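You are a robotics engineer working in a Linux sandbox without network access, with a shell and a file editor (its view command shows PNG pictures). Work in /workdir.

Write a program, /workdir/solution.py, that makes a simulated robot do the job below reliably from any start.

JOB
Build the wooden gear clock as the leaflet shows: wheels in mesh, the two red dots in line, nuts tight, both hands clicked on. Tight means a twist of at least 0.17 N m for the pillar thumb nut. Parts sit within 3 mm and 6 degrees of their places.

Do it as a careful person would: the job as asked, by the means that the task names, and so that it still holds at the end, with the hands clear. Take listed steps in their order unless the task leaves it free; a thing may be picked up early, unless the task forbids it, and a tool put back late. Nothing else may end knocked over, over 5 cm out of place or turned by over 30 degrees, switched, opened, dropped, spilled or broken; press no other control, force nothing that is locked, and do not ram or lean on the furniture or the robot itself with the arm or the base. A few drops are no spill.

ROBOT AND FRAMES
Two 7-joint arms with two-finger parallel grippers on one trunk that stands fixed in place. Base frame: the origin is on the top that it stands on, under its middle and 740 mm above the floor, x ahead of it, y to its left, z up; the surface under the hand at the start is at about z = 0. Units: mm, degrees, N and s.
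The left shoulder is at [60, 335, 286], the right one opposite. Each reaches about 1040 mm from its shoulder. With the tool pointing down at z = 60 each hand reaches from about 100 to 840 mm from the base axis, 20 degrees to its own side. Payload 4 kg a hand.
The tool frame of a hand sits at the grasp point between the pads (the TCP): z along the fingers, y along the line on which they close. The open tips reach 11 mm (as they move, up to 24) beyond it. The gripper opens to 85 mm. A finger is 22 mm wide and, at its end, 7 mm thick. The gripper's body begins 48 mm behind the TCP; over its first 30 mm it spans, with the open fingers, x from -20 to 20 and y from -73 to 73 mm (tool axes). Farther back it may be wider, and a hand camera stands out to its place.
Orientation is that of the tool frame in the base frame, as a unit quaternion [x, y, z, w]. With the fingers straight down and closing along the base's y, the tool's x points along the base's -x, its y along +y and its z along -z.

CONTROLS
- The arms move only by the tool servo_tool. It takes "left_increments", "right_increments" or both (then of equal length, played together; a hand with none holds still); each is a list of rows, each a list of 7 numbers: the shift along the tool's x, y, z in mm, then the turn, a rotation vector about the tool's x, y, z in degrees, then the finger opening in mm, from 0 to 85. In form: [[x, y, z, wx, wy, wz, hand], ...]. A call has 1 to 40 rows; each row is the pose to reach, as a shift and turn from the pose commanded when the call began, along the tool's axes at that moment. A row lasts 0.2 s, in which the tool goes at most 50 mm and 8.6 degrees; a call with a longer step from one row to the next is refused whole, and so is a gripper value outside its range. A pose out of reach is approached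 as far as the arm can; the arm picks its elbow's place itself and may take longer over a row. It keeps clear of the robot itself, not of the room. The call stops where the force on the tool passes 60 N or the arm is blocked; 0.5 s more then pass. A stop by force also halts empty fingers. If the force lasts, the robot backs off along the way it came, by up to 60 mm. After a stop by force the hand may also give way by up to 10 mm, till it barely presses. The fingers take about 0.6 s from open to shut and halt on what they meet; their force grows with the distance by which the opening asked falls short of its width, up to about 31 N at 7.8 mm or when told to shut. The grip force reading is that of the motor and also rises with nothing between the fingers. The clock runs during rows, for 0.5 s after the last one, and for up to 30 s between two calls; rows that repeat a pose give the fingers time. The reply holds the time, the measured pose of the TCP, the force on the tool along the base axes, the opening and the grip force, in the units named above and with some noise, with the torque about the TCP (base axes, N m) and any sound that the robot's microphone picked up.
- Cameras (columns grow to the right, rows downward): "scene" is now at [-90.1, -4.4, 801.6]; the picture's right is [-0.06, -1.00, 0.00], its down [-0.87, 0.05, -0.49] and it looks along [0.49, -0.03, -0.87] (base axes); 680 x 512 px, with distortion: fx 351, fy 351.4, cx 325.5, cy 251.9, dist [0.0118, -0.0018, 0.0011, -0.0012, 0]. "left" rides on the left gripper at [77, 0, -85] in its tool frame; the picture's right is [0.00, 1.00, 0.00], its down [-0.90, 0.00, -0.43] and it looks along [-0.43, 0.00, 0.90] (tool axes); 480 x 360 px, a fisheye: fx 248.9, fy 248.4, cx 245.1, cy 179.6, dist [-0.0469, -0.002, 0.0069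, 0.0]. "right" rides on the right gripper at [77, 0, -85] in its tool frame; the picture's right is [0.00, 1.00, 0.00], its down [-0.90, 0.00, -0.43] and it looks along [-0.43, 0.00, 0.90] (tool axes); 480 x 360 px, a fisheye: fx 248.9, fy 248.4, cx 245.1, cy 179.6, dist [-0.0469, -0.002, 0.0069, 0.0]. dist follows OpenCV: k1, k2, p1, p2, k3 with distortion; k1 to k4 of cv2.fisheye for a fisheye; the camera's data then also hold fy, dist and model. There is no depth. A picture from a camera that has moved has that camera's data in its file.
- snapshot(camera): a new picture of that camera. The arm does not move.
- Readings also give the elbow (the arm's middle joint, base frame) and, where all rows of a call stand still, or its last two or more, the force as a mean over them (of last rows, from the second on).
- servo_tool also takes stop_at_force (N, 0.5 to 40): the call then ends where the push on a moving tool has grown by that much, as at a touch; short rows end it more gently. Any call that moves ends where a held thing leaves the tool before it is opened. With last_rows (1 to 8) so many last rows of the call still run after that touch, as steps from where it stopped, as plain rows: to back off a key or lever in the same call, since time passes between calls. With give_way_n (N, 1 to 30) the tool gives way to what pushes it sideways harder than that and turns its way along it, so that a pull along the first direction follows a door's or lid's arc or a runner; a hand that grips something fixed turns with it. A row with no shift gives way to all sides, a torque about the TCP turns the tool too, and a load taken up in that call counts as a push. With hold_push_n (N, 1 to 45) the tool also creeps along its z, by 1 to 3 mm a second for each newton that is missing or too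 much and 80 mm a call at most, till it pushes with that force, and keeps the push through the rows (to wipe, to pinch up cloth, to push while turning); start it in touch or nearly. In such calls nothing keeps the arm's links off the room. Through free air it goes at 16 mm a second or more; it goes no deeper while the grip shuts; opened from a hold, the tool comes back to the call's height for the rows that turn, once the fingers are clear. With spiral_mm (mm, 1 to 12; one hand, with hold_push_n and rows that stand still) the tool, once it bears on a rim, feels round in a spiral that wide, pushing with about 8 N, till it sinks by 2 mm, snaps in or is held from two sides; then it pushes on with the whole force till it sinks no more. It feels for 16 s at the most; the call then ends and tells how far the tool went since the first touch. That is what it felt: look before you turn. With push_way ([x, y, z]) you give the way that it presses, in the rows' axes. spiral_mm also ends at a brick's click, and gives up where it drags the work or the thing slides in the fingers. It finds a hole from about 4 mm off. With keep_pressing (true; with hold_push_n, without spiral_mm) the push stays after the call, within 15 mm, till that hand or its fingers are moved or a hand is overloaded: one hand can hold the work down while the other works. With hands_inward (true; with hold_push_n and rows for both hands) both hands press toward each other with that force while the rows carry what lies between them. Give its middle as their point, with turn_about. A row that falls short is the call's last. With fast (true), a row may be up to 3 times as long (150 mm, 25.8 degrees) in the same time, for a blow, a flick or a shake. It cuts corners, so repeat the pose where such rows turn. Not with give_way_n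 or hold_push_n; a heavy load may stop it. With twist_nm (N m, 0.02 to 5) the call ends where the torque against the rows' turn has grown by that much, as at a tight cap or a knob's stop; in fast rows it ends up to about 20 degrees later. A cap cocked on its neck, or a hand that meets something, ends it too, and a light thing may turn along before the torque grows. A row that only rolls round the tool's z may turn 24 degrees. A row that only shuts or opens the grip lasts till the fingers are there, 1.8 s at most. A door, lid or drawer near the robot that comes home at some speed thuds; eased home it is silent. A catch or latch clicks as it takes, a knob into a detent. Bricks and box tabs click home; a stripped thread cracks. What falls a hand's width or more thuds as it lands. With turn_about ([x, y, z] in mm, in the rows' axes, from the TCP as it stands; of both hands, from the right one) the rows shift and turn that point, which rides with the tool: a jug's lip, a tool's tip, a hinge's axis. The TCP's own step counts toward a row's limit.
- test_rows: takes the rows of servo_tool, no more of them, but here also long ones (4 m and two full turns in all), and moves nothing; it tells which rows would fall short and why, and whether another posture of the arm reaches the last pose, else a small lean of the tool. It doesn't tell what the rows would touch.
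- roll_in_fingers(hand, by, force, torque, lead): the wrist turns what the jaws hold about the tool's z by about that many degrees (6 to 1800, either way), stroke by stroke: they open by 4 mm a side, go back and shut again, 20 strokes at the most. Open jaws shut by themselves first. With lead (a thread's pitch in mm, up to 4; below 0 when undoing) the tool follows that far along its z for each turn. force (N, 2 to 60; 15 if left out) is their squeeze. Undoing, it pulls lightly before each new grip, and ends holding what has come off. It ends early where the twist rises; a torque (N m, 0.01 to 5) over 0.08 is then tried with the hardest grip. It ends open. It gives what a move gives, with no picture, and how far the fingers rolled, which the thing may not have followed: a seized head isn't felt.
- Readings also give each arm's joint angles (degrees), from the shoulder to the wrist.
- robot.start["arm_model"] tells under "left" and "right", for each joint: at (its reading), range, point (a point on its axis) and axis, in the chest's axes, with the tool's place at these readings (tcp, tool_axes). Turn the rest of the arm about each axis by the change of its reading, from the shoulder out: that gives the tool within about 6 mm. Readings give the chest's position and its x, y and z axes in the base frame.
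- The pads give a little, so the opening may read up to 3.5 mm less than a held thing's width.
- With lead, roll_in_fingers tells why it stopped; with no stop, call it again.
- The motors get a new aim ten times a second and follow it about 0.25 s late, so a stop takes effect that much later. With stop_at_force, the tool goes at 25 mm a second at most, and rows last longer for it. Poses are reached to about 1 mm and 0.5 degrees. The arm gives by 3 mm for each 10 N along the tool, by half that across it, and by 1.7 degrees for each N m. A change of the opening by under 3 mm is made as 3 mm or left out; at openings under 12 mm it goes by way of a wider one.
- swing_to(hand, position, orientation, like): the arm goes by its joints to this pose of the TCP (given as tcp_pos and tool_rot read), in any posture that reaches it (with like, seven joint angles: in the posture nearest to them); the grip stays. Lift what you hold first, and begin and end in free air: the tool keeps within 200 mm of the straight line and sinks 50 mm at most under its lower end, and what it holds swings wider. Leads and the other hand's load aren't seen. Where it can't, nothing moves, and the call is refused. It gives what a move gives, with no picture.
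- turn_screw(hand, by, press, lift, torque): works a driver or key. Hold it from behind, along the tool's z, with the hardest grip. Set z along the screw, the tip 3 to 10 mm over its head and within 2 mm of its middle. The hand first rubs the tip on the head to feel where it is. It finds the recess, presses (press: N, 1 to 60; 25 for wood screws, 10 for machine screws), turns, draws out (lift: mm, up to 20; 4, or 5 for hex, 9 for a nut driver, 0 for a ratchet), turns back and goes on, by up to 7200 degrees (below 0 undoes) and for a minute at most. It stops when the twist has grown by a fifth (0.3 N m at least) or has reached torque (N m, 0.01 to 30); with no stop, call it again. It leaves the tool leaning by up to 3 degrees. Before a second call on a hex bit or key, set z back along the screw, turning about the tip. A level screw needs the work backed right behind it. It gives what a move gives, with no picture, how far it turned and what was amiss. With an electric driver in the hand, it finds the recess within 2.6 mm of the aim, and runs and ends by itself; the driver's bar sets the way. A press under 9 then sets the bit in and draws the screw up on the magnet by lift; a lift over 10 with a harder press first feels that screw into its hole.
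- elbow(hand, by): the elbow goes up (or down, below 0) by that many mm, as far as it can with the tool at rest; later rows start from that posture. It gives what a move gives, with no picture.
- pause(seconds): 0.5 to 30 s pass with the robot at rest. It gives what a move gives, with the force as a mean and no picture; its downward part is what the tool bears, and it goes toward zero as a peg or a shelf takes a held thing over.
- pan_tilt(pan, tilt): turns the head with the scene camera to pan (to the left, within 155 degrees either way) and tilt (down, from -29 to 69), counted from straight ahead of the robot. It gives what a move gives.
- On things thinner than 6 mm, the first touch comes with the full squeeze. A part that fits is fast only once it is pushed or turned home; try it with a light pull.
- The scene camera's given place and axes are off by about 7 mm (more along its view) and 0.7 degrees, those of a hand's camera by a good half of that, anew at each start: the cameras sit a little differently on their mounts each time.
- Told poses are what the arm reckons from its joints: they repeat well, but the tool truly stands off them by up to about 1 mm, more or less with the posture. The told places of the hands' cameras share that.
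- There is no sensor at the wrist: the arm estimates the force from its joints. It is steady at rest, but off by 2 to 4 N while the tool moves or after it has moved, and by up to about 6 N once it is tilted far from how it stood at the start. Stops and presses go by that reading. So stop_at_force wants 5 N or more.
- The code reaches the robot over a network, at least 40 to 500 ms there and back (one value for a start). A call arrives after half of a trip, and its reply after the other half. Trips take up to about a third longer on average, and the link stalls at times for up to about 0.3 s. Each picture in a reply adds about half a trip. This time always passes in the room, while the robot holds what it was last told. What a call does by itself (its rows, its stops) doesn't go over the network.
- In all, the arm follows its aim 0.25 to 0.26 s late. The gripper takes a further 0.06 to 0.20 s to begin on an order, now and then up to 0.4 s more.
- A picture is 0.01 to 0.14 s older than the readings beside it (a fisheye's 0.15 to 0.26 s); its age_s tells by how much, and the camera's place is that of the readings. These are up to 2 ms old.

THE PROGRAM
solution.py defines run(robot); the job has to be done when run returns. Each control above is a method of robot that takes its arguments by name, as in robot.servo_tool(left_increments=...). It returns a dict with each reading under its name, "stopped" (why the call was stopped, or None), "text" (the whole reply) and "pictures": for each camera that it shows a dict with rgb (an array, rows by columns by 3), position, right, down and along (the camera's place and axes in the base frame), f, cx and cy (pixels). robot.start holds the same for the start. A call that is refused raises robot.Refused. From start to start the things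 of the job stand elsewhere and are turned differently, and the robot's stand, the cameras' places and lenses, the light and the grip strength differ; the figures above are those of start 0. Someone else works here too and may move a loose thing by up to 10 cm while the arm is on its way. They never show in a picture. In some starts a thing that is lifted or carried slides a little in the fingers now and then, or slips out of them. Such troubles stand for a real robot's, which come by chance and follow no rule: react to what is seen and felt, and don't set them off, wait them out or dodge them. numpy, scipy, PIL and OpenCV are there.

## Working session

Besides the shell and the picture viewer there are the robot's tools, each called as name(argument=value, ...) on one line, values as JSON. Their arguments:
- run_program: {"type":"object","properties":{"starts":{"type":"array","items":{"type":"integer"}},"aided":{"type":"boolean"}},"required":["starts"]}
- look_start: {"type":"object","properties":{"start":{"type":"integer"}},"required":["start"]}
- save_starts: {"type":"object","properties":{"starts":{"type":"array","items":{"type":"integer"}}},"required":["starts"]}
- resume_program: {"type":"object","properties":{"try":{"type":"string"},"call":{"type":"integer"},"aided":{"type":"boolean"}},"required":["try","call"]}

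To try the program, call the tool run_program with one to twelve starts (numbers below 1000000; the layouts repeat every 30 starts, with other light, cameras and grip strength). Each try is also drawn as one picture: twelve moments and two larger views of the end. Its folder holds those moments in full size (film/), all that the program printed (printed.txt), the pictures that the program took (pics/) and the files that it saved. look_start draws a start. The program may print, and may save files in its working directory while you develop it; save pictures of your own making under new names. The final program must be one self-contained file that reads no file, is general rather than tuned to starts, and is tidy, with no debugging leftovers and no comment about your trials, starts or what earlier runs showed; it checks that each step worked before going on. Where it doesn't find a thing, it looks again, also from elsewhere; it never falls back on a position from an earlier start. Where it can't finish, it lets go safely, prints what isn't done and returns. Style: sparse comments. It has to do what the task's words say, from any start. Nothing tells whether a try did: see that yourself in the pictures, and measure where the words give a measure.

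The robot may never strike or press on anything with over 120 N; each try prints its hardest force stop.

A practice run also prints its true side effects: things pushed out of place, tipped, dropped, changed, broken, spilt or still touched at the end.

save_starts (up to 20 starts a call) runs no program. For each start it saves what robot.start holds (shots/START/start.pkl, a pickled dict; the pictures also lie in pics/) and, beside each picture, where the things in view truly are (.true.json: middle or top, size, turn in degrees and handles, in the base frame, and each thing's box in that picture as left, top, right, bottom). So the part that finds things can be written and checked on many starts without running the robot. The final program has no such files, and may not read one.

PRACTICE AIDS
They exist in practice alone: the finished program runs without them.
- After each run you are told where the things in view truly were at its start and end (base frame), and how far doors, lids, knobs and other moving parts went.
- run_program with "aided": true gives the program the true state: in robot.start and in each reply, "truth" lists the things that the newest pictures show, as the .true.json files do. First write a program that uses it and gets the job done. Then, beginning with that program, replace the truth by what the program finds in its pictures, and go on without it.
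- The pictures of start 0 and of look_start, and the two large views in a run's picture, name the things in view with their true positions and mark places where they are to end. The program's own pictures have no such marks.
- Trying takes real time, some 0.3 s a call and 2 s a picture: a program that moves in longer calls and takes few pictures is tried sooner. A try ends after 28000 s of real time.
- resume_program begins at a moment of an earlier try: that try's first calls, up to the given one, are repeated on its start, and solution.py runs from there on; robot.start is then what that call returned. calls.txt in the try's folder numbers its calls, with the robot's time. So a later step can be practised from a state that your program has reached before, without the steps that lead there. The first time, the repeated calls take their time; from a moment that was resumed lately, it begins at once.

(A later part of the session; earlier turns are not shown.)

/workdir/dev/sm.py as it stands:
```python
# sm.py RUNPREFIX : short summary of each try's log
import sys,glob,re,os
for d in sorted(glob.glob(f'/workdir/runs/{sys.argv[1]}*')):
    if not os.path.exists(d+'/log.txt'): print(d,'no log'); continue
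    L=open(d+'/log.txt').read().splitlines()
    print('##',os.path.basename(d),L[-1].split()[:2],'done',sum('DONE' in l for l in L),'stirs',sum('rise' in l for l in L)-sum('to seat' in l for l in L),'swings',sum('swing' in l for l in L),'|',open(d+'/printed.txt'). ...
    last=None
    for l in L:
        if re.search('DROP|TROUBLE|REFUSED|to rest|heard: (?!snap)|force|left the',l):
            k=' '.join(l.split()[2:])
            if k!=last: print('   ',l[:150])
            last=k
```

run_program(starts=[151,153,154,158,160,163,167,168,170,173,175,176], aided=true)

```text
start 151: the program ran to its end; ended at 1689 s after 957 calls; force stops 0; side effects: none; picture: runs/041_start151/film.png
truly, at the start (base frame, mm): walnut back plate middle [319.0, -16.0, 35.0], turned -95.0 degrees; brass arbor pin middle [245.0, 248.0, 30.0], turned -62.0 degrees; cannon pinion middle [389.0, 191.0, 44.0], turned -98.0 degrees; minute wheel middle [294.0, 317.0, 30.0], turned -98.0 degrees; hour wheel middle [415.0, 299.0, 38.0], turned -98.0 degrees; chapter ring middle [403.0, -275.0, 23.0], turned -90.0 degrees; ring pillar middle [248.0, -175.0, 27.0], turned -90.0 degrees; ring pillar middle [248.0, -255.0, 27.0], turned -90.0 degrees; ring pillar middle [248.0, -335.0, 27.0], turned -90.0 degrees; pillar thumb nut middle [248.0, -215.0, 21.0], turned -90.0 degrees; pillar thumb nut middle [248.0, -295.0, 21.0], turned -90.0 degrees; pillar thumb nut middle [221.0, -409.0, 10.0], turned 176.0 degrees; short black pointer middle [388.0, -249.0, 23.0], turned -90.0 degrees; long black pointer middle [404.0, -301.0, 23.0], turned -90.0 degrees; gear clock leaflet middle [626.0, 5.0, 133.0], turned -88.0 degrees; wheel rack middle [349.0, 263.0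, 13.0], turned -98.0 degrees
truly, at the end (base frame, mm): walnut back plate middle [310.0, -7.0, 35.0], turned -104.0 degrees; brass arbor pin middle [279.0, 44.0, 41.0], turned -72.0 degrees; cannon pinion middle [311.0, -7.0, 59.0], turned -106.0 degrees; minute wheel middle [279.0, 44.0, 43.0], turned -122.0 degrees; hour wheel middle [310.0, -8.0, 60.0], turned -100.0 degrees; chapter ring middle [311.0, -7.0, 58.0], turned -104.0 degrees; ring pillar middle [218.0, -9.0, 43.0], turned -96.0 degrees; ring pillar middle [358.0, -86.0, 43.0], turned -99.0 degrees; ring pillar middle [355.0, 74.0, 43.0], turned -108.0 degrees; pillar thumb nut middle [358.0, -87.0, 66.0], turned -109.0 degrees; pillar thumb nut middle [355.0, 73.0, 66.0], turned -74.0 degrees; pillar thumb nut middle [218.0, -9.0, 66.0], turned 34.0 degrees; short black pointer middle [323.0, 4.0, 74.0], turned -49.0 degrees; long black pointer middle [323.0, -38.0, 82.0], turned -159.0 degrees; green cloth middle [232.0, 629.0, 17.0], its own corners [[191.0, 744.0, 1.0], [220.0, 652.0, 1.0], [348.0, 533.0, 1.0], [167.0, 592.0, 1.0]], 25% lying open; chapter ring board middle [363.0, -275.0, 12.0], turned -90.0 degrees
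The clock is built.

start 153: the program ran to its end; ended at 8281 s after 5212 calls; force stops 0; side effects: none; picture: runs/041_start153/film.png
truly, at the start (base frame, mm): walnut back plate middle [303.0, -15.0, 35.0], turned -89.0 degrees; brass arbor pin middle [362.0, 169.0, 30.0], turned -173.0 degrees; cannon pinion middle [402.0, 168.0, 44.0], turned -90.0 degrees; minute wheel middle [291.0, 279.0, 30.0], turned -90.0 degrees; hour wheel middle [413.0, 278.0, 38.0], turned -90.0 degrees; chapter ring middle [403.0, -275.0, 23.0], turned -90.0 degrees; ring pillar middle [248.0, -175.0, 27.0], turned -90.0 degrees; ring pillar middle [229.0, -253.0, 24.0], turned 38.0 degrees; ring pillar middle [233.0, -335.0, 25.0], turned 1.0 degrees; pillar thumb nut middle [248.0, -215.0, 21.0], turned -90.0 degrees; pillar thumb nut middle [272.0, -298.0, 18.0], turned -14.0 degrees; pillar thumb nut middle [240.0, -429.0, 6.0], turned -166.0 degrees; short black pointer middle [388.0, -249.0, 23.0], turned -90.0 degrees; long black pointer middle [404.0, -301.0, 23.0], turned -90.0 degrees; gear clock leaflet middle [623.0, -27.0, 133.0], turned -90.0 degrees; chapter ring board middle [363.0, -275.0, 12.0], turned -90.0 degrees
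truly, at the end (base frame, mm): walnut back plate middle [306.0, -14.0, 35.0], turned -90.0 degrees; brass arbor pin middle [264.0, 28.0, 41.0], turned -162.0 degrees; cannon pinion middle [306.0, -14.0, 59.0], turned -80.0 degrees; minute wheel middle [264.0, 28.0, 43.0], turned -89.0 degrees; hour wheel middle [306.0, -13.0, 60.0], turned -124.0 degrees; chapter ring middle [307.0, -13.0, 58.0], turned -90.0 degrees; ring pillar middle [372.0, -79.0, 43.0], turned -91.0 degrees; ring pillar middle [330.0, 76.0, 43.0], turned 3.0 degrees; ring pillar middle [217.0, -38.0, 43.0], turned 0.0 degrees; pillar thumb nut middle [218.0, -38.0, 66.0], turned 153.0 degrees; pillar thumb nut middle [372.0, -79.0, 66.0], turned -12.0 degrees; pillar thumb nut middle [330.0, 76.0, 66.0], turned -160.0 degrees; short black pointer middle [388.0, -249.0, 23.0], turned -90.0 degrees; long black pointer middle [404.0, -301.0, 23.0], turned -90.0 degrees; green cloth middle [232.0, 629.0, 17.0], its own corners [[191.0, 744.0, 1.0], [220.0, 652.0, 1.0], [348.0, 533.0, 1.0], [167.0, 592.0, 1.0]], 25% lying open; chapter ring board middle [363.0, -275.0, 12.0], turned -90.0 degrees
Stopped. thumb nut: it has not screwed down tight.
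Not fitted: thumb nut, short hand, long hand.

start 154: the program ran to its end; ended at 2679 s after 1725 calls; force stops 0; side effects: none; picture: runs/041_start154/film.png
truly, at the start (base frame, mm): walnut back plate middle [269.0, -46.0, 35.0], turned -96.0 degrees; brass arbor pin middle [268.0, 116.0, 19.0], turned -56.0 degrees; cannon pinion middle [344.0, 141.0, 44.0], turned -90.0 degrees; minute wheel middle [231.0, 250.0, 30.0], turned -90.0 degrees; hour wheel middle [353.0, 251.0, 38.0], turned -90.0 degrees; chapter ring middle [336.0, -323.0, 23.0], turned -90.0 degrees; ring pillar middle [180.0, -224.0, 27.0], turned -90.0 degrees; ring pillar middle [181.0, -304.0, 27.0], turned -90.0 degrees; ring pillar middle [182.0, -384.0, 27.0], turned -90.0 degrees; pillar thumb nut middle [181.0, -264.0, 21.0], turned -90.0 degrees; pillar thumb nut middle [181.0, -344.0, 21.0], turned -90.0 degrees; pillar thumb nut middle [179.0, -482.0, 6.0], turned -108.0 degrees; short black pointer middle [321.0, -297.0, 23.0], turned -90.0 degrees; long black pointer middle [338.0, -349.0, 23.0], turned -90.0 degrees; gear clock leaflet middle [568.0, -62.0, 133.0], turned -92.0 degrees; chapter ring board middle [296.0, -323.0, 12.0], turned -90.0 degrees
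truly, at the end (base frame, mm): walnut back plate middle [273.0, -48.0, 35.0], turned -97.0 degrees; brass arbor pin middle [236.0, 0.0, 41.0], turned -138.0 degrees; cannon pinion middle [272.0, -48.0, 59.0], turned -90.0 degrees; minute wheel middle [236.0, 0.0, 43.0], turned -108.0 degrees; hour wheel middle [273.0, -48.0, 60.0], turned -95.0 degrees; chapter ring middle [273.0, -48.0, 58.0], turned -97.0 degrees; ring pillar middle [308.0, 38.0, 43.0], turned -91.0 degrees; ring pillar middle [182.0, -60.0, 43.0], turned -156.0 degrees; ring pillar middle [330.0, -121.0, 43.0], turned -91.0 degrees; pillar thumb nut middle [307.0, 38.0, 66.0], turned -98.0 degrees; pillar thumb nut middle [330.0, -121.0, 66.0], turned -90.0 degrees; pillar thumb nut middle [181.0, -61.0, 66.0], turned -115.0 degrees; short black pointer middle [255.0, -88.0, 56.0], turned -47.0 degrees; long black pointer middle [338.0, -349.0, 23.0], turned -90.0 degrees; chapter ring board middle [296.0, -323.0, 12.0], turned -90.0 degrees; green cloth middle [182.0, 579.0, 17.0], its own corners [[141.0, 694.0, 1.0], [170.0, 602.0, 1.0], [298.0, 483.0, 1.0], [117.0, 542.0, 1.0]], 25% lying open
Stopped. short hand: the right hand cannot get at it.
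Not fitted: short hand, long hand.

start 158: the program ran to its end; ended at 1076 s after 798 calls; force stops 0; side effects: none; picture: runs/041_start158/film.png
truly, at the start (base frame, mm): walnut back plate middle [237.0, -51.0, 35.0], turned -98.0 degrees; brass arbor pin middle [215.0, 130.0, 32.0], turned -91.0 degrees; cannon pinion middle [340.0, 138.0, 44.0], turned -91.0 degrees; minute wheel middle [231.0, 250.0, 30.0], turned -91.0 degrees; hour wheel middle [353.0, 248.0, 38.0], turned -91.0 degrees; chapter ring middle [353.0, -325.0, 23.0], turned -90.0 degrees; ring pillar middle [198.0, -225.0, 27.0], turned -90.0 degrees; ring pillar middle [225.0, -283.0, 24.0], turned -178.0 degrees; ring pillar middle [174.0, -391.0, 24.0], turned -94.0 degrees; pillar thumb nut middle [208.0, -406.0, 18.0], turned 178.0 degrees; pillar thumb nut middle [198.0, -345.0, 21.0], turned -90.0 degrees; pillar thumb nut middle [242.0, -457.0, 6.0], turned -22.0 degrees; short black pointer middle [338.0, -299.0, 23.0], turned -90.0 degrees; long black pointer middle [354.0, -351.0, 23.0], turned -90.0 degrees; gear clock leaflet middle [577.0, -64.0, 133.0], turned -91.0 degrees; chapter ring board middle [313.0, -325.0, 12.0], turned -90.0 degrees
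truly, at the end (base frame, mm): walnut back plate middle [238.0, -53.0, 35.0], turned -98.0 degrees; brass arbor pin middle [201.0, -5.0, 41.0], turned -5.0 degrees; cannon pinion middle [237.0, -53.0, 59.0], turned -86.0 degrees; minute wheel middle [353.0, 61.0, 10.0], turned -3.0 degrees; hour wheel middle [352.0, 248.0, 38.0], turned -91.0 degrees; chapter ring middle [353.0, -325.0, 23.0], turned -90.0 degrees; ring pillar middle [198.0, -225.0, 27.0], turned -90.0 degrees; ring pillar middle [225.0, -283.0, 24.0], turned -178.0 degrees; ring pillar middle [174.0, -391.0, 24.0], turned -94.0 degrees; pillar thumb nut middle [208.0, -406.0, 18.0], turned 178.0 degrees; pillar thumb nut middle [198.0, -345.0, 21.0], turned -90.0 degrees; pillar thumb nut middle [242.0, -457.0, 6.0], turned -22.0 degrees; short black pointer middle [338.0, -299.0, 23.0], turned -90.0 degrees; long black pointer middle [354.0, -351.0, 23.0], turned -90.0 degrees; chapter ring board middle [313.0, -325.0, 12.0], turned -90.0 degrees; green cloth middle [182.0, 579.0, 17.0], its own corners [[141.0, 694.0, 1.0], [170.0, 602.0, 1.0], [298.0, 483.0, 1.0], [118.0, 542.0, 1.0]], 25% lying open
Stopped. minute wheel: the fingers did not close on it.
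Not fitted: minute wheel, hour wheel, ring pillar, ring pillar, ring pillar, chapter ring, thumb nut, thumb nut, thumb nut, short hand, long hand.

start 160: the program ran to its end; ended at 3130 s after 1636 calls; force stops 0; side effects: none; picture: runs/041_start160/film.png
truly, at the start (base frame, mm): walnut back plate middle [333.0, -10.0, 35.0], turned -90.0 degrees; brass arbor pin middle [337.0, 157.0, 30.0], turned -4.0 degrees; cannon pinion middle [393.0, 180.0, 44.0], turned -90.0 degrees; minute wheel middle [281.0, 290.0, 30.0], turned -90.0 degrees; hour wheel middle [403.0, 290.0, 38.0], turned -90.0 degrees; chapter ring middle [403.0, -275.0, 23.0], turned -90.0 degrees; ring pillar middle [248.0, -175.0, 27.0], turned -90.0 degrees; ring pillar middle [248.0, -255.0, 27.0], turned -90.0 degrees; ring pillar middle [248.0, -335.0, 27.0], turned -90.0 degrees; pillar thumb nut middle [248.0, -215.0, 21.0], turned -90.0 degrees; pillar thumb nut middle [248.0, -295.0, 21.0], turned -90.0 degrees; pillar thumb nut middle [169.0, -366.0, 6.0], turned 123.0 degrees; short black pointer middle [388.0, -249.0, 23.0], turned -90.0 degrees; long black pointer middle [404.0, -301.0, 23.0], turned -90.0 degrees; chapter ring board middle [363.0, -275.0, 12.0], turned -90.0 degrees; gear clock leaflet middle [621.0, 36.0, 133.0], turned -89.0 degrees
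truly, at the end (base frame, mm): walnut back plate middle [334.0, -10.0, 35.0], turned -116.0 degrees; brass arbor pin middle [314.0, 47.0, 41.0], turned -32.0 degrees; cannon pinion middle [334.0, -10.0, 59.0], turned -126.0 degrees; minute wheel middle [314.0, 47.0, 43.0], turned -118.0 degrees; hour wheel middle [335.0, -10.0, 60.0], turned -114.0 degrees; chapter ring middle [333.0, -9.0, 58.0], turned -116.0 degrees; ring pillar middle [243.0, 8.0, 43.0], turned -6.0 degrees; ring pillar middle [364.0, -97.0, 43.0], turned -128.0 degrees; ring pillar middle [394.0, 60.0, 43.0], turned -117.0 degrees; pillar thumb nut middle [364.0, -97.0, 66.0], turned -127.0 degrees; pillar thumb nut middle [394.0, 60.0, 66.0], turned -72.0 degrees; pillar thumb nut middle [243.0, 8.0, 66.0], turned -167.0 degrees; short black pointer middle [299.0, -29.0, 58.0], turned -65.0 degrees; long black pointer middle [404.0, -301.0, 23.0], turned -90.0 degrees; green cloth middle [232.0, 629.0, 17.0], its own corners [[191.0, 744.0, 1.0], [220.0, 652.0, 1.0], [348.0, 533.0, 1.0], [167.0, 592.0, 1.0]], 25% lying open; chapter ring board middle [363.0, -275.0, 12.0], turned -90.0 degrees
Stopped. short hand: the right hand cannot get at it.
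Not fitted: short hand, long hand.

start 163: the program ran to its end; ended at 1683 s after 2146 calls; force stops 0; side effects: none; picture: runs/041_start163/film.png
truly, at the start (base frame, mm): walnut back plate middle [283.0, 40.0, 35.0], turned -90.0 degrees; brass arbor pin middle [266.0, 216.0, 30.0], turned -106.0 degrees; cannon pinion middle [357.0, 223.0, 44.0], turned -90.0 degrees; minute wheel middle [245.0, 332.0, 30.0], turned -90.0 degrees; hour wheel middle [367.0, 333.0, 38.0], turned -90.0 degrees; chapter ring middle [353.0, -225.0, 23.0], turned -90.0 degrees; ring pillar middle [198.0, -125.0, 27.0], turned -90.0 degrees; ring pillar middle [198.0, -205.0, 27.0], turned -90.0 degrees; ring pillar middle [176.0, -304.0, 24.0], turned 123.0 degrees; pillar thumb nut middle [198.0, -165.0, 21.0], turned -90.0 degrees; pillar thumb nut middle [198.0, -245.0, 21.0], turned -90.0 degrees; pillar thumb nut middle [142.0, -358.0, 6.0], turned -96.0 degrees; short black pointer middle [338.0, -199.0, 23.0], turned -90.0 degrees; long black pointer middle [354.0, -251.0, 23.0], turned -90.0 degrees; gear clock leaflet middle [577.0, 47.0, 133.0], turned -88.0 degrees; wheel rack middle [307.0, 287.0, 13.0], turned -90.0 degrees
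truly, at the end (base frame, mm): walnut back plate middle [289.0, 43.0, 35.0], turned -97.0 degrees; brass arbor pin middle [252.0, 90.0, 41.0], turned -111.0 degrees; cannon pinion middle [289.0, 43.0, 59.0], turned -90.0 degrees; minute wheel middle [251.0, 90.0, 43.0], turned -95.0 degrees; hour wheel middle [288.0, 43.0, 60.0], turned -98.0 degrees; chapter ring middle [289.0, 43.0, 58.0], turned -97.0 degrees; ring pillar middle [198.0, 31.0, 43.0], turned 122.0 degrees; pillar thumb nut middle [346.0, -30.0, 66.0], turned -109.0 degrees; pillar thumb nut middle [324.0, 129.0, 66.0], turned -92.0 degrees; pillar thumb nut middle [142.0, -358.0, 6.0], turned -96.0 degrees; short black pointer middle [338.0, -199.0, 23.0], turned -90.0 degrees; long black pointer middle [354.0, -251.0, 23.0], turned -90.0 degrees; wheel rack middle [307.0, 287.0, 13.0], turned -90.0 degrees; green cloth middle [182.0, 679.0, 17.0], its own corners [[141.0, 794.0, 1.0], [170.0, 702.0, 1.0], [298.0, 583.0, 1.0], [117.0, 642.0, 1.0]], 25% lying open; chapter ring board middle [313.0, -225.0, 12.0], turned -90.0 degrees
Stopped. thumb nut: the left hand cannot get at it.
Not fitted: thumb nut, short hand, long hand.

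start 167: the program ran to its end; ended at 1791 s after 973 calls; force stops 0; side effects: none; picture: runs/041_start167/film.png
truly, at the start (base frame, mm): walnut back plate middle [289.0, 89.0, 35.0], turned -3.0 degrees; brass arbor pin middle [241.0, 273.0, 30.0], turned -154.0 degrees; cannon pinion middle [405.0, 295.0, 44.0], turned -84.0 degrees; minute wheel middle [283.0, 393.0, 30.0], turned -84.0 degrees; hour wheel middle [404.0, 405.0, 38.0], turned -84.0 degrees; chapter ring middle [394.0, -167.0, 23.0], turned -90.0 degrees; ring pillar middle [266.0, -74.0, 24.0], turned 86.0 degrees; ring pillar middle [239.0, -146.0, 27.0], turned -90.0 degrees; ring pillar middle [266.0, -227.0, 24.0], turned 166.0 degrees; pillar thumb nut middle [240.0, -106.0, 21.0], turned -90.0 degrees; pillar thumb nut middle [218.0, -191.0, 18.0], turned 19.0 degrees; pillar thumb nut middle [179.0, -257.0, 6.0], turned -68.0 degrees; short black pointer middle [380.0, -141.0, 23.0], turned -90.0 degrees; long black pointer middle [395.0, -193.0, 23.0], turned -90.0 degrees; chapter ring board middle [354.0, -167.0, 12.0], turned -90.0 degrees; wheel rack middle [349.0, 355.0, 13.0], turned -84.0 degrees
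truly, at the end (base frame, mm): walnut back plate middle [278.0, 90.0, 35.0], turned -33.0 degrees; brass arbor pin middle [219.0, 78.0, 41.0], turned 177.0 degrees; cannon pinion middle [278.0, 90.0, 59.0], turned -103.0 degrees; minute wheel middle [219.0, 78.0, 43.0], turned -113.0 degrees; hour wheel middle [278.0, 91.0, 60.0], turned -114.0 degrees; chapter ring middle [278.0, 90.0, 58.0], turned -34.0 degrees; ring pillar middle [368.0, 109.0, 43.0], turned 66.0 degrees; ring pillar middle [217.0, 159.0, 43.0], turned -120.0 degrees; pillar thumb nut middle [369.0, 109.0, 66.0], turned -123.0 degrees; pillar thumb nut middle [249.0, 2.0, 66.0], turned 11.0 degrees; pillar thumb nut middle [217.0, 159.0, 66.0], turned -90.0 degrees; short black pointer middle [272.0, 107.0, 74.0], turned 21.0 degrees; long black pointer middle [311.0, 88.0, 82.0], turned -94.0 degrees; wheel rack middle [349.0, 355.0, 13.0], turned -84.0 degrees; green cloth middle [232.0, 729.0, 17.0], its own corners [[191.0, 844.0, 1.0], [220.0, 752.0, 1.0], [348.0, 633.0, 1.0], [167.0, 692.0, 1.0]], 25% lying open
The clock is built.

start 168: the program ran to its end; ended at 2360 s after 1407 calls; force stops 0; side effects: none; picture: runs/041_start168/film.png
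truly, at the start (base frame, mm): walnut back plate middle [265.0, -64.0, 35.0], turned -91.0 degrees; brass arbor pin middle [294.0, 110.0, 30.0], turned -78.0 degrees; cannon pinion middle [342.0, 120.0, 44.0], turned -88.0 degrees; minute wheel middle [227.0, 226.0, 30.0], turned -88.0 degrees; hour wheel middle [349.0, 230.0, 38.0], turned -88.0 degrees; chapter ring middle [341.0, -325.0, 23.0], turned -89.0 degrees; ring pillar middle [184.0, -228.0, 27.0], turned -89.0 degrees; ring pillar middle [186.0, -308.0, 27.0], turned -89.0 degrees; ring pillar middle [188.0, -388.0, 27.0], turned -89.0 degrees; pillar thumb nut middle [185.0, -268.0, 21.0], turned -89.0 degrees; pillar thumb nut middle [172.0, -353.0, 19.0], turned -120.0 degrees; pillar thumb nut middle [135.0, -497.0, 6.0], turned -172.0 degrees; short black pointer middle [326.0, -299.0, 23.0], turned -89.0 degrees; long black pointer middle [343.0, -351.0, 23.0], turned -89.0 degrees; gear clock leaflet middle [568.0, -155.0, 133.0], turned -91.0 degrees; chapter ring board middle [301.0, -326.0, 12.0], turned -89.0 degrees
truly, at the end (base frame, mm): walnut back plate middle [265.0, -104.0, 35.0], turned -109.0 degrees; brass arbor pin middle [239.0, -50.0, 41.0], turned -96.0 degrees; cannon pinion middle [265.0, -104.0, 59.0], turned -106.0 degrees; minute wheel middle [239.0, -50.0, 43.0], turned -117.0 degrees; hour wheel middle [265.0, -104.0, 60.0], turned -110.0 degrees; chapter ring middle [266.0, -103.0, 58.0], turned -109.0 degrees; ring pillar middle [317.0, -28.0, 43.0], turned -107.0 degrees; ring pillar middle [173.0, -97.0, 43.0], turned -83.0 degrees; ring pillar middle [306.0, -186.0, 43.0], turned -107.0 degrees; pillar thumb nut middle [173.0, -98.0, 66.0], turned -101.0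 degrees; pillar thumb nut middle [317.0, -27.0, 66.0], turned -171.0 degrees; pillar thumb nut middle [306.0, -187.0, 66.0], turned 148.0 degrees; short black pointer middle [281.0, -98.0, 74.0], turned -69.0 degrees; long black pointer middle [250.0, -91.0, 53.0], turned -58.0 degrees; chapter ring board middle [301.0, -327.0, 12.0], turned -88.0 degrees; green cloth middle [182.0, 579.0, 17.0], its own corners [[141.0, 694.0, 1.0], [170.0, 602.0, 1.0], [298.0, 483.0, 1.0], [117.0, 542.0, 1.0]], 25% lying open
Stopped. long hand: the left hand cannot get at it.
Not fitted: long hand.

start 170: the program ran to its end; ended at 2637 s after 2596 calls; force stops 0; side effects: none; picture: runs/041_start170/film.png
truly, at the start (base frame, mm): walnut back plate middle [334.0, 44.0, 35.0], turned -85.0 degrees; brass arbor pin middle [264.0, 269.0, 19.0], turned -178.0 degrees; cannon pinion middle [399.0, 231.0, 44.0], turned -90.0 degrees; minute wheel middle [287.0, 340.0, 30.0], turned -90.0 degrees; hour wheel middle [409.0, 341.0, 38.0], turned -90.0 degrees; chapter ring middle [391.0, -230.0, 23.0], turned -93.0 degrees; ring pillar middle [242.0, -122.0, 27.0], turned -93.0 degrees; ring pillar middle [238.0, -202.0, 27.0], turned -93.0 degrees; ring pillar middle [232.0, -299.0, 24.0], turned -24.0 degrees; pillar thumb nut middle [240.0, -162.0, 21.0], turned -93.0 degrees; pillar thumb nut middle [235.0, -241.0, 21.0], turned -93.0 degrees; pillar thumb nut middle [150.0, -329.0, 6.0], turned 36.0 degrees; short black pointer middle [378.0, -203.0, 23.0], turned -93.0 degrees; long black pointer middle [391.0, -256.0, 23.0], turned -93.0 degrees; gear clock leaflet middle [617.0, 124.0, 133.0], turned -90.0 degrees; wheel rack middle [349.0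, 295.0, 13.0], turned -90.0 degrees
truly, at the end (base frame, mm): walnut back plate middle [335.0, 45.0, 35.0], turned -86.0 degrees; brass arbor pin middle [290.0, 84.0, 41.0], turned -59.0 degrees; cannon pinion middle [335.0, 45.0, 59.0], turned -91.0 degrees; minute wheel middle [290.0, 84.0, 43.0], turned -93.0 degrees; hour wheel middle [335.0, 45.0, 60.0], turned -97.0 degrees; chapter ring middle [335.0, 45.0, 58.0], turned -86.0 degrees; ring pillar middle [353.0, 135.0, 43.0], turned -77.0 degrees; ring pillar middle [248.0, 14.0, 43.0], turned -88.0 degrees; pillar thumb nut middle [353.0, 136.0, 66.0], turned -101.0 degrees; pillar thumb nut middle [405.0, -15.0, 66.0], turned -99.0 degrees; pillar thumb nut middle [150.0, -329.0, 6.0], turned 36.0 degrees; short black pointer middle [378.0, -203.0, 23.0], turned -93.0 degrees; long black pointer middle [391.0, -256.0, 23.0], turned -93.0 degrees; wheel rack middle [349.0, 295.0, 13.0], turned -90.0 degrees; green cloth middle [232.0, 679.0, 17.0], its own corners [[191.0, 794.0, 1.0], [220.0, 702.0, 1.0], [348.0, 583.0, 1.0], [167.0, 642.0, 1.0]], 25% lying open; chapter ring board middle [351.0, -228.0, 12.0], turned -93.0 degrees
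Stopped. thumb nut: the left hand cannot get at it.
Not fitted: thumb nut, short hand, long hand.

start 173: the program ran to its end; ended at 2371 s after 2086 calls; force stops 0; side effects: none; picture: runs/041_start173/film.png
truly, at the start (base frame, mm): walnut back plate middle [234.0, -11.0, 35.0], turned -92.0 degrees; brass arbor pin middle [219.0, 174.0, 32.0], turned -94.0 degrees; cannon pinion middle [344.0, 175.0, 44.0], turned -94.0 degrees; minute wheel middle [241.0, 293.0, 30.0], turned -94.0 degrees; hour wheel middle [362.0, 284.0, 38.0], turned -94.0 degrees; chapter ring middle [330.0, -287.0, 23.0], turned -95.0 degrees; ring pillar middle [184.0, -173.0, 27.0], turned -95.0 degrees; ring pillar middle [205.0, -262.0, 24.0], turned -91.0 degrees; ring pillar middle [170.0, -332.0, 27.0], turned -95.0 degrees; pillar thumb nut middle [181.0, -213.0, 21.0], turned -95.0 degrees; pillar thumb nut middle [174.0, -293.0, 21.0], turned -95.0 degrees; pillar thumb nut middle [122.0, -403.0, 6.0], turned -62.0 degrees; short black pointer middle [317.0, -260.0, 23.0], turned -95.0 degrees; long black pointer middle [329.0, -313.0, 23.0], turned -95.0 degrees; gear clock leaflet middle [577.0, 13.0, 133.0], turned -91.0 degrees; chapter ring board middle [290.0, -283.0, 12.0], turned -95.0 degrees
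truly, at the end (base frame, mm): walnut back plate middle [234.0, -12.0, 35.0], turned -95.0 degrees; cannon pinion middle [233.0, -12.0, 59.0], turned -91.0 degrees; minute wheel middle [195.0, 34.0, 43.0], turned -116.0 degrees; hour wheel middle [234.0, -12.0, 60.0], turned -91.0 degrees; chapter ring middle [234.0, -12.0, 58.0], turned -95.0 degrees; ring pillar middle [143.0, -27.0, 43.0], turned -84.0 degrees; ring pillar middle [292.0, -83.0, 43.0], turned -94.0 degrees; pillar thumb nut middle [293.0, -83.0, 66.0], turned -107.0 degrees; pillar thumb nut middle [266.0, 75.0, 66.0], turned -106.0 degrees; pillar thumb nut middle [122.0, -403.0, 6.0], turned -62.0 degrees; short black pointer middle [318.0, -260.0, 23.0], turned -95.0 degrees; long black pointer middle [329.0, -313.0, 23.0], turned -95.0 degrees; chapter ring board middle [290.0, -283.0, 12.0], turned -95.0 degrees; green cloth middle [182.0, 629.0, 17.0], its own corners [[141.0, 744.0, 1.0], [170.0, 652.0, 1.0], [298.0, 533.0, 1.0], [118.0, 592.0, 1.0]], 25% lying open; wheel rack middle [299.0, 243.0, 13.0], turned -94.0 degrees
Stopped. thumb nut: the left hand cannot get at it.
Not fitted: thumb nut, short hand, long hand.

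start 175: the program ran to its end; ended at 2326 s after 1250 calls; force stops 0; side effects: none; picture: runs/041_start175/film.png
truly, at the start (base frame, mm): walnut back plate middle [216.0, -90.0, 35.0], turned 92.0 degrees; brass arbor pin middle [227.0, 146.0, 30.0], turned -23.0 degrees; cannon pinion middle [343.0, 106.0, 44.0], turned -95.0 degrees; minute wheel middle [241.0, 226.0, 30.0], turned -95.0 degrees; hour wheel middle [363.0, 215.0, 38.0], turned -95.0 degrees; chapter ring middle [353.0, -375.0, 23.0], turned -90.0 degrees; ring pillar middle [198.0, -275.0, 27.0], turned -90.0 degrees; ring pillar middle [198.0, -355.0, 27.0], turned -90.0 degrees; ring pillar middle [198.0, -435.0, 27.0], turned -90.0 degrees; pillar thumb nut middle [198.0, -315.0, 21.0], turned -90.0 degrees; pillar thumb nut middle [198.0, -395.0, 21.0], turned -90.0 degrees; pillar thumb nut middle [146.0, -440.0, 6.0], turned -36.0 degrees; short black pointer middle [338.0, -349.0, 23.0], turned -90.0 degrees; long black pointer middle [354.0, -401.0, 23.0], turned -90.0 degrees; gear clock leaflet middle [572.0, -140.0, 133.0], turned -91.0 degrees; chapter ring board middle [313.0, -375.0, 12.0], turned -90.0 degrees
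truly, at the end (base frame, mm): walnut back plate middle [217.0, -88.0, 35.0], turned 87.0 degrees; brass arbor pin middle [257.0, -132.0, 41.0], turned -28.0 degrees; cannon pinion middle [217.0, -87.0, 59.0], turned -105.0 degrees; minute wheel middle [257.0, -132.0, 43.0], turned -98.0 degrees; hour wheel middle [217.0, -87.0, 60.0], turned -104.0 degrees; chapter ring middle [217.0, -88.0, 58.0], turned 87.0 degrees; ring pillar middle [188.0, -176.0, 43.0], turned -50.0 degrees; ring pillar middle [156.0, -19.0, 43.0], turned -104.0 degrees; ring pillar middle [307.0, -69.0, 43.0], turned 2.0 degrees; pillar thumb nut middle [188.0, -175.0, 66.0], turned -103.0 degrees; pillar thumb nut middle [155.0, -18.0, 66.0], turned -93.0 degrees; pillar thumb nut middle [307.0, -69.0, 66.0], turned -50.0 degrees; short black pointer middle [203.0, -97.0, 73.0], turned -58.0 degrees; long black pointer middle [355.0, -401.0, 23.0], turned -90.0 degrees; chapter ring board middle [313.0, -375.0, 12.0], turned -90.0 degrees; green cloth middle [182.0, 529.0, 17.0], its own corners [[141.0, 644.0, 1.0], [170.0, 552.0, 1.0], [298.0, 433.0, 1.0], [118.0, 492.0, 1.0]], 25% lying open
Stopped. short hand: it has not clicked on.
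Not fitted: short hand, long hand.

start 176: the program ran to its end; ended at 1763 s after 1066 calls; force stops 0; side effects: none; picture: runs/041_start176/film.png
truly, at the start (base frame, mm): walnut back plate middle [320.0, -1.0, 35.0], turned -93.0 degrees; brass arbor pin middle [313.0, 200.0, 30.0], turned 179.0 degrees; cannon pinion middle [393.0, 185.0, 44.0], turned -88.0 degrees; minute wheel middle [278.0, 292.0, 30.0], turned -88.0 degrees; hour wheel middle [400.0, 296.0, 38.0], turned -88.0 degrees; chapter ring middle [389.0, -277.0, 23.0], turned -89.0 degrees; ring pillar middle [232.0, -179.0, 27.0], turned -89.0 degrees; ring pillar middle [233.0, -259.0, 27.0], turned -89.0 degrees; ring pillar middle [235.0, -339.0, 27.0], turned -89.0 degrees; pillar thumb nut middle [233.0, -219.0, 21.0], turned -89.0 degrees; pillar thumb nut middle [234.0, -299.0, 21.0], turned -89.0 degrees; pillar thumb nut middle [245.0, -450.0, 6.0], turned -138.0 degrees; short black pointer middle [373.0, -251.0, 23.0], turned -89.0 degrees; long black pointer middle [390.0, -303.0, 23.0], turned -89.0 degrees; chapter ring board middle [349.0, -277.0, 12.0], turned -89.0 degrees; gear clock leaflet middle [618.0, 111.0, 133.0], turned -88.0 degrees
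truly, at the end (base frame, mm): walnut back plate middle [321.0, 3.0, 35.0], turned -97.0 degrees; cannon pinion middle [321.0, 3.0, 59.0], turned -93.0 degrees; minute wheel middle [283.0, 50.0, 43.0], turned -106.0 degrees; hour wheel middle [321.0, 4.0, 60.0], turned -93.0 degrees; chapter ring middle [321.0, 3.0, 58.0], turned -97.0 degrees; ring pillar middle [356.0, 89.0, 43.0], turned -93.0 degrees; ring pillar middle [378.0, -70.0, 43.0], turned -88.0 degrees; ring pillar middle [229.0, -10.0, 43.0], turned -92.0 degrees; pillar thumb nut middle [375.0, -26.0, 41.0], turned 160.0 degrees; pillar thumb nut middle [378.0, -70.0, 66.0], turned -57.0 degrees; pillar thumb nut middle [355.0, 89.0, 66.0], turned -153.0 degrees; short black pointer middle [374.0, -251.0, 23.0], turned -82.0 degrees; long black pointer middle [390.0, -303.0, 23.0], turned -89.0 degrees; green cloth middle [232.0, 629.0, 17.0], its own corners [[191.0, 744.0, 1.0], [220.0, 652.0, 1.0], [348.0, 533.0, 1.0], [167.0, 592.0, 1.0]], 25% lying open; chapter ring board middle [349.0, -277.0, 12.0], turned -89.0 degrees; wheel rack middle [341.0, 249.0, 13.0], turned -88.0 degrees
Stopped. thumb nut: the left hand cannot get at it.
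Not fitted: thumb nut, short hand, long hand.
```

```bash
cd /workdir/dev; python3 sm.py 041 2>&1 | grep -v "slipped out\|to rest" | cut -c1-170 | head -130
```

```text
## 041_start151 ['954', '1684s'] done 13 stirs 15 swings 4 | The clock is built.
    158 322s    DROP arbor pin 6 [280.8 30.6 82.7]
    393 584s    DROP chapter ring 3 [450.0 -354.3 54.7]
    832 1544s    DROP short hand 4 [332.9 -178.3 124.5]
## 041_start153 ['5208', '8272s'] done 10 stirs 9 swings 4 | Stopped. thumb nut: it has not screwed down tight. Not fitted: thumb nut, short hand, long hand.
    117 291s    DROP cannon pinion 3 [302.9 -13.2 147.8]
    150 334s    DROP arbor pin 6 [259.7 26.7 81.7]
    226 435s    DROP hour wheel 3 [399.0 239.2 135.9]
    270 499s TROUBLE hour wheel it is no longer where it was
    319 566s    ! servo_tool heard: thud | stopped in row 7 (left hand): the held thing left the tool; the commanded pose is now the measured one
    462 776s    DROP ring pillar 1 [324.7 75.3 106.2]
    519 878s TROUBLE ring pillar it does not go onto its seat
    647 1080s    ! servo_tool heard: thud | stopped in row 8 (right hand): the held thing left the tool; the commanded pose is now the measured one
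    928 1819s TROUBLE thumb nut it has not gone home
    961 1887s    ! servo_tool stopped in row 5 (right hand): the held thing left the tool; the commanded pose is now the measured one
    1316 2565s TROUBLE thumb nut it has not screwed down tight
## 041_start154 ['1722', '2672s'] done 11 stirs 18 swings 9 | Stopped. short hand: the right hand cannot get at it. Not fitted: short hand, long hand.
    161 338s    DROP arbor pin 1 [218.0 -118.8 133.4]
    162 341s TROUBLE arbor pin it cannot be seated as it lies in the fingers
    560 742s TROUBLE ring pillar the left hand cannot get at it
    945 1050s TROUBLE thumb nut the left hand cannot get at it
    1205 1668s    DROP thumb nut 5 [243.1 -379.0 128.0]
    1360 2009s    DROP short hand 8 [237.7 -95.8 124.9]
    1432 2135s TROUBLE short hand the right hand cannot get at it
    1469 2205s TROUBLE short hand the left hand cannot get at it
    1505 2266s TROUBLE short hand the right hand cannot get at it
    1541 2344s TROUBLE short hand the left hand cannot get at it
    1577 2407s TROUBLE short hand the right hand cannot get at it
    1614 2476s TROUBLE short hand the left hand cannot get at it
    1650 2537s TROUBLE short hand the right hand cannot get at it
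    1686 2610s TROUBLE short hand the left hand cannot get at it
    1722 2672s TROUBLE short hand the right hand cannot get at it
## 041_start158 ['795', '1069s'] done 2 stirs -9 swings 2 | it. Not fitted: minute wheel, hour wheel, ring pillar, ring pillar, ring pillar, chapter ring, thumb nut, thum
    161 316s    DROP arbor pin 3 [229.5 90.9 136.8]
    161 318s    ! servo_tool heard: thud
    316 507s    DROP minute wheel 7 [271.1 53.0 134.8]
    362 558s TROUBLE minute wheel the fingers did not close on it
## 041_start160 ['1633', '3122s'] done 11 stirs 11 swings 6 | Stopped. short hand: the right hand cannot get at it. Not fitted: short hand, long hand.
    118 307s    DROP cannon pinion 1 [331.5 -9.09 137.9]
    271 511s    DROP ring pillar 8 [410.9 -128.2 132.1]
    271 516s    ! servo_tool heard: thud
    407 722s TROUBLE ring pillar it cannot be seated as it lies in the fingers
    489 838s    DROP chapter ring 6 [257.8 -123.8 122.0]
    583 977s    DROP thumb nut 1 [399.0 -74.5 100.3]
    802 1591s TROUBLE thumb nut it is no longer where it was
    861 1668s    DROP thumb nut 2 [175.1 -289.7 126.1]
    861 1672s    ! servo_tool heard: thud
    980 1765s TROUBLE thumb nut the left hand cannot get at it
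    1052 1859s TROUBLE thumb nut it has not gone home
    1261 2331s    DROP short hand 1 [295.6 -30.1 123.7]
    1339 2473s TROUBLE short hand the right hand cannot get at it
    1376 2563s TROUBLE short hand the left hand cannot get at it
    1413 2639s TROUBLE short hand the right hand cannot get at it
    1450 2728s TROUBLE short hand the left hand cannot get at it
    1486 2800s TROUBLE short hand the right hand cannot get at it
    1523 2888s TROUBLE short hand the left hand cannot get at it
    1560 2962s TROUBLE short hand the right hand cannot get at it
    1597 3050s TROUBLE short hand the left hand cannot get at it
    1633 3122s TROUBLE short hand the right hand cannot get at it
## 041_start163 ['2144', '1675s'] done 10 stirs 15 swings 8 | Stopped. thumb nut: the left hand cannot get at it. Not fitted: thumb nut, short hand, long hand.
    441 594s    DROP thumb nut 5 [294.0 -170.0 128.3]
    441 596s    ! servo_tool heard: thud
    816 1219s TROUBLE thumb nut the left hand cannot get at it
## 041_start167 ['969', '1784s'] done 13 stirs 13 swings 2 | The clock is built.
    326 524s TROUBLE ring pillar it is no longer where it was
    692 1281s    DROP thumb nut 2 [218.1 -190.9 127.4]
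    692 1284s    ! servo_tool heard: thud
    851 1631s    DROP short hand 1 [277.5 90.7 104.5]
    894 1684s    DROP long hand 5 [305.8 -84.8 124.7]
    894 1687s    ! servo_tool heard: thud
## 041_start168 ['1404', '2354s'] done 12 stirs 13 swings 6 | Stopped. long hand: the left hand cannot get at it. Not fitted: long hand.
    241 398s    DROP hour wheel 1 [265.2 -63.9 130.5]
    441 647s    DROP chapter ring 1 [389.3 -404.1 44.3]
    528 764s    ! servo_tool stopped in row 6 (right hand): the held thing left the tool; the commanded pose is now the measured one
    746 1094s TROUBLE thumb nut the left hand cannot get at it
    994 1701s    DROP short hand 3 [287.2 -264.8 124.5]
    1088 1818s    ! servo_tool stopped in row 15 (right hand): the held thing left the tool; the commanded pose is now the measured one
    1135 1912s TROUBLE long hand the left hand cannot get at it
    1159 1954s TROUBLE long hand the right hand cannot get at it
    1221 2052s    DROP long hand 4 [265.3 -73.2 124.3]
    1266 2166s TROUBLE long hand the right hand cannot get at it
    1290 2200s TROUBLE long hand the left hand cannot get at it
    1322 2240s TROUBLE long hand the right hand cannot get at it
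    1346 2271s TROUBLE long hand the left hand cannot get at it
    1380 2323s TROUBLE long hand the right hand cannot get at it
    1404 2354s TROUBLE long hand the left hand cannot get at it
## 041_start170 ['2593', '2630s'] done 10 stirs 10 swings 7 | Stopped. thumb nut: the left hand cannot get at it. Not fitted: thumb nut, short hand, long hand.
    154 328s    DROP arbor pin 13 [408.2 220.1 128.2]
    154 332s    ! servo_tool heard: thud
    199 385s    ! servo_tool stopped in row 5 (left hand): the held thing left the tool; the commanded pose is now the measured one
    290 493s TROUBLE arbor pin it has slid in the fingers
    410 611s    DROP hour wheel 6 [388.5 179.8 135.8]
    500 714s    DROP ring pillar 5 [337.2 -125.6 132.0]
    500 717s    ! servo_tool heard: thud
    534 752s    ! servo_tool stopped in row 6 (right hand): the held thing left the tool; the commanded pose is now the measured one
    1031 1536s TROUBLE thumb nut the left hand cannot get at it
    2231 2409s TROUBLE thumb nut it is not to be seen
    2421 2576s TROUBLE thumb nut the left hand cannot get at it
## 041_start173 ['2083', '2363s'] done 10 stirs 7 swings 6 | Stopped. thumb nut: the left hand cannot get at it. Not fitted: thumb nut, short hand, long hand.
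    156 351s    DROP arbor pin 4 [192.8 33.0 101.0]
    291 547s    DROP minute wheel 1 [193.6 32.6 125.5]
    500 743s TROUBLE ring pillar the left hand cannot get at it
    984 1602s TROUBLE thumb nut the left hand cannot get at it
    1668 2074s TROUBLE thumb nut the left arm did not get to [121. -26. 122.]
    1806 2180s TROUBLE thumb nut the left hand cannot get at it
## 041_start175 ['1247', '2321s'] done 11 stirs 20 swings 2 | Stopped. short hand: it has not clicked on. Not fitted: short hand, long hand.
    354 564s    DROP ring pillar 2 [305.2 -64.6 116.1]
    742 1541s    DROP short hand 24 [311.5 -50.3 124.5]
    814 1652s TROUBLE short hand it has not gone home
    893 1780s TROUBLE short hand it has not clicked on
    1056 2020s    ! servo_tool stopped in row 3 (right hand): the held thing left the tool; the commanded pose is now the measured one
    1056 2020s TROUBLE short hand it has not clicked on
## 041_start176 ['1063', '1758s'] done 10 stirs 15 swings 6 | Stopped. thumb nut: the left hand cannot get at it. Not fitted: thumb nut, short hand, long hand.
    198 344s    DROP minute wheel 6 [324.3 136.3 135.2]
    476 667s    DROP chapter ring 5 [395.0 -231.0 122.0]
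    564 773s    DROP thumb nut 2 [378.9 -45.3 127.5]
    809 1386s TROUBLE thumb nut the right hand cannot get at it
    833 1420s TROUBLE thumb nut the left hand cannot get at it
    871 1474s TROUBLE thumb nut the right hand cannot get at it
    895 1515s TROUBLE thumb nut the left hand cannot get at it
    927 1561s TROUBLE thumb nut the right hand cannot get at it
    951 1596s TROUBLE thumb nut the left hand cannot get at it
    983 1639s TROUBLE thumb nut the right hand cannot get at it
    1007 1673s TROUBLE thumb nut the left hand cannot get at it
    1039 1719s TROUBLE thumb nut the right hand cannot get at it
    1063 1758s TROUBLE thumb nut the left hand cannot get at it
```

```bash
cd /workdir/dev; ls; wc -l head.py shapes.py vision.py motion.py grips.py task.py; ls /workdir/runs | tail -40
```

```text
ba.py
bak
base.py
dbg.py
e1.py
e10.py
e11.py
e12.py
e2.py
e3.py
e4.py
e5.py
e6.py
e7.py
e8.py
e9.py
ed.py
geo.py
grips.py
he0_left.npy
he0_right.npy
head.py
lint.py
lying.pkl
mk.py
motion.py
ms.pkl
off.py
old1
pp.py
rs.py
shapes.py
sheet.py
shown.py
sm.py
t1.py
t10.py
t11.py
t12.py
t13.py
t14.py
t15.py
t16.py
t17.py
t18.py
t19.py
t2.py
t20.py
t21.py
t22.py
t23.py
t24.py
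t25.py
t26.py
t27.py
t28.py
t29.py
t3.py
t30.py
t31.py
t32.py
t33.py
t34.py
t35.py
t36.py
t37.py
t38.py
t39.py
t4.py
t40.py
t41.py
t42.py
t5.py
t6.py
t7.py
t8.py
t9.py
task.py
task_v1.py
tl.py
v030
v031
v040
v041
vision.py
x1.py
x2.py
   61 head.py
  239 shapes.py
  410 vision.py
  245 motion.py
  139 grips.py
  760 task.py
 1854 total
031_start70
031_start73
031_start77
031_start78
031_start80
031_start83
031_start91
031_start93
032_start55
033_start55
034_start80
035_start68
036_start68
037_start77
038_start68
039_start93
040_start121
040_start122
040_start124
040_start126
040_start127
040_start129
040_start132
040_start134
040_start136
040_start139
040_start141
040_start142
041_start151
041_start153
041_start154
041_start158
041_start160
041_start163
041_start167
041_start168
041_start170
041_start173
041_start175
041_start176
```

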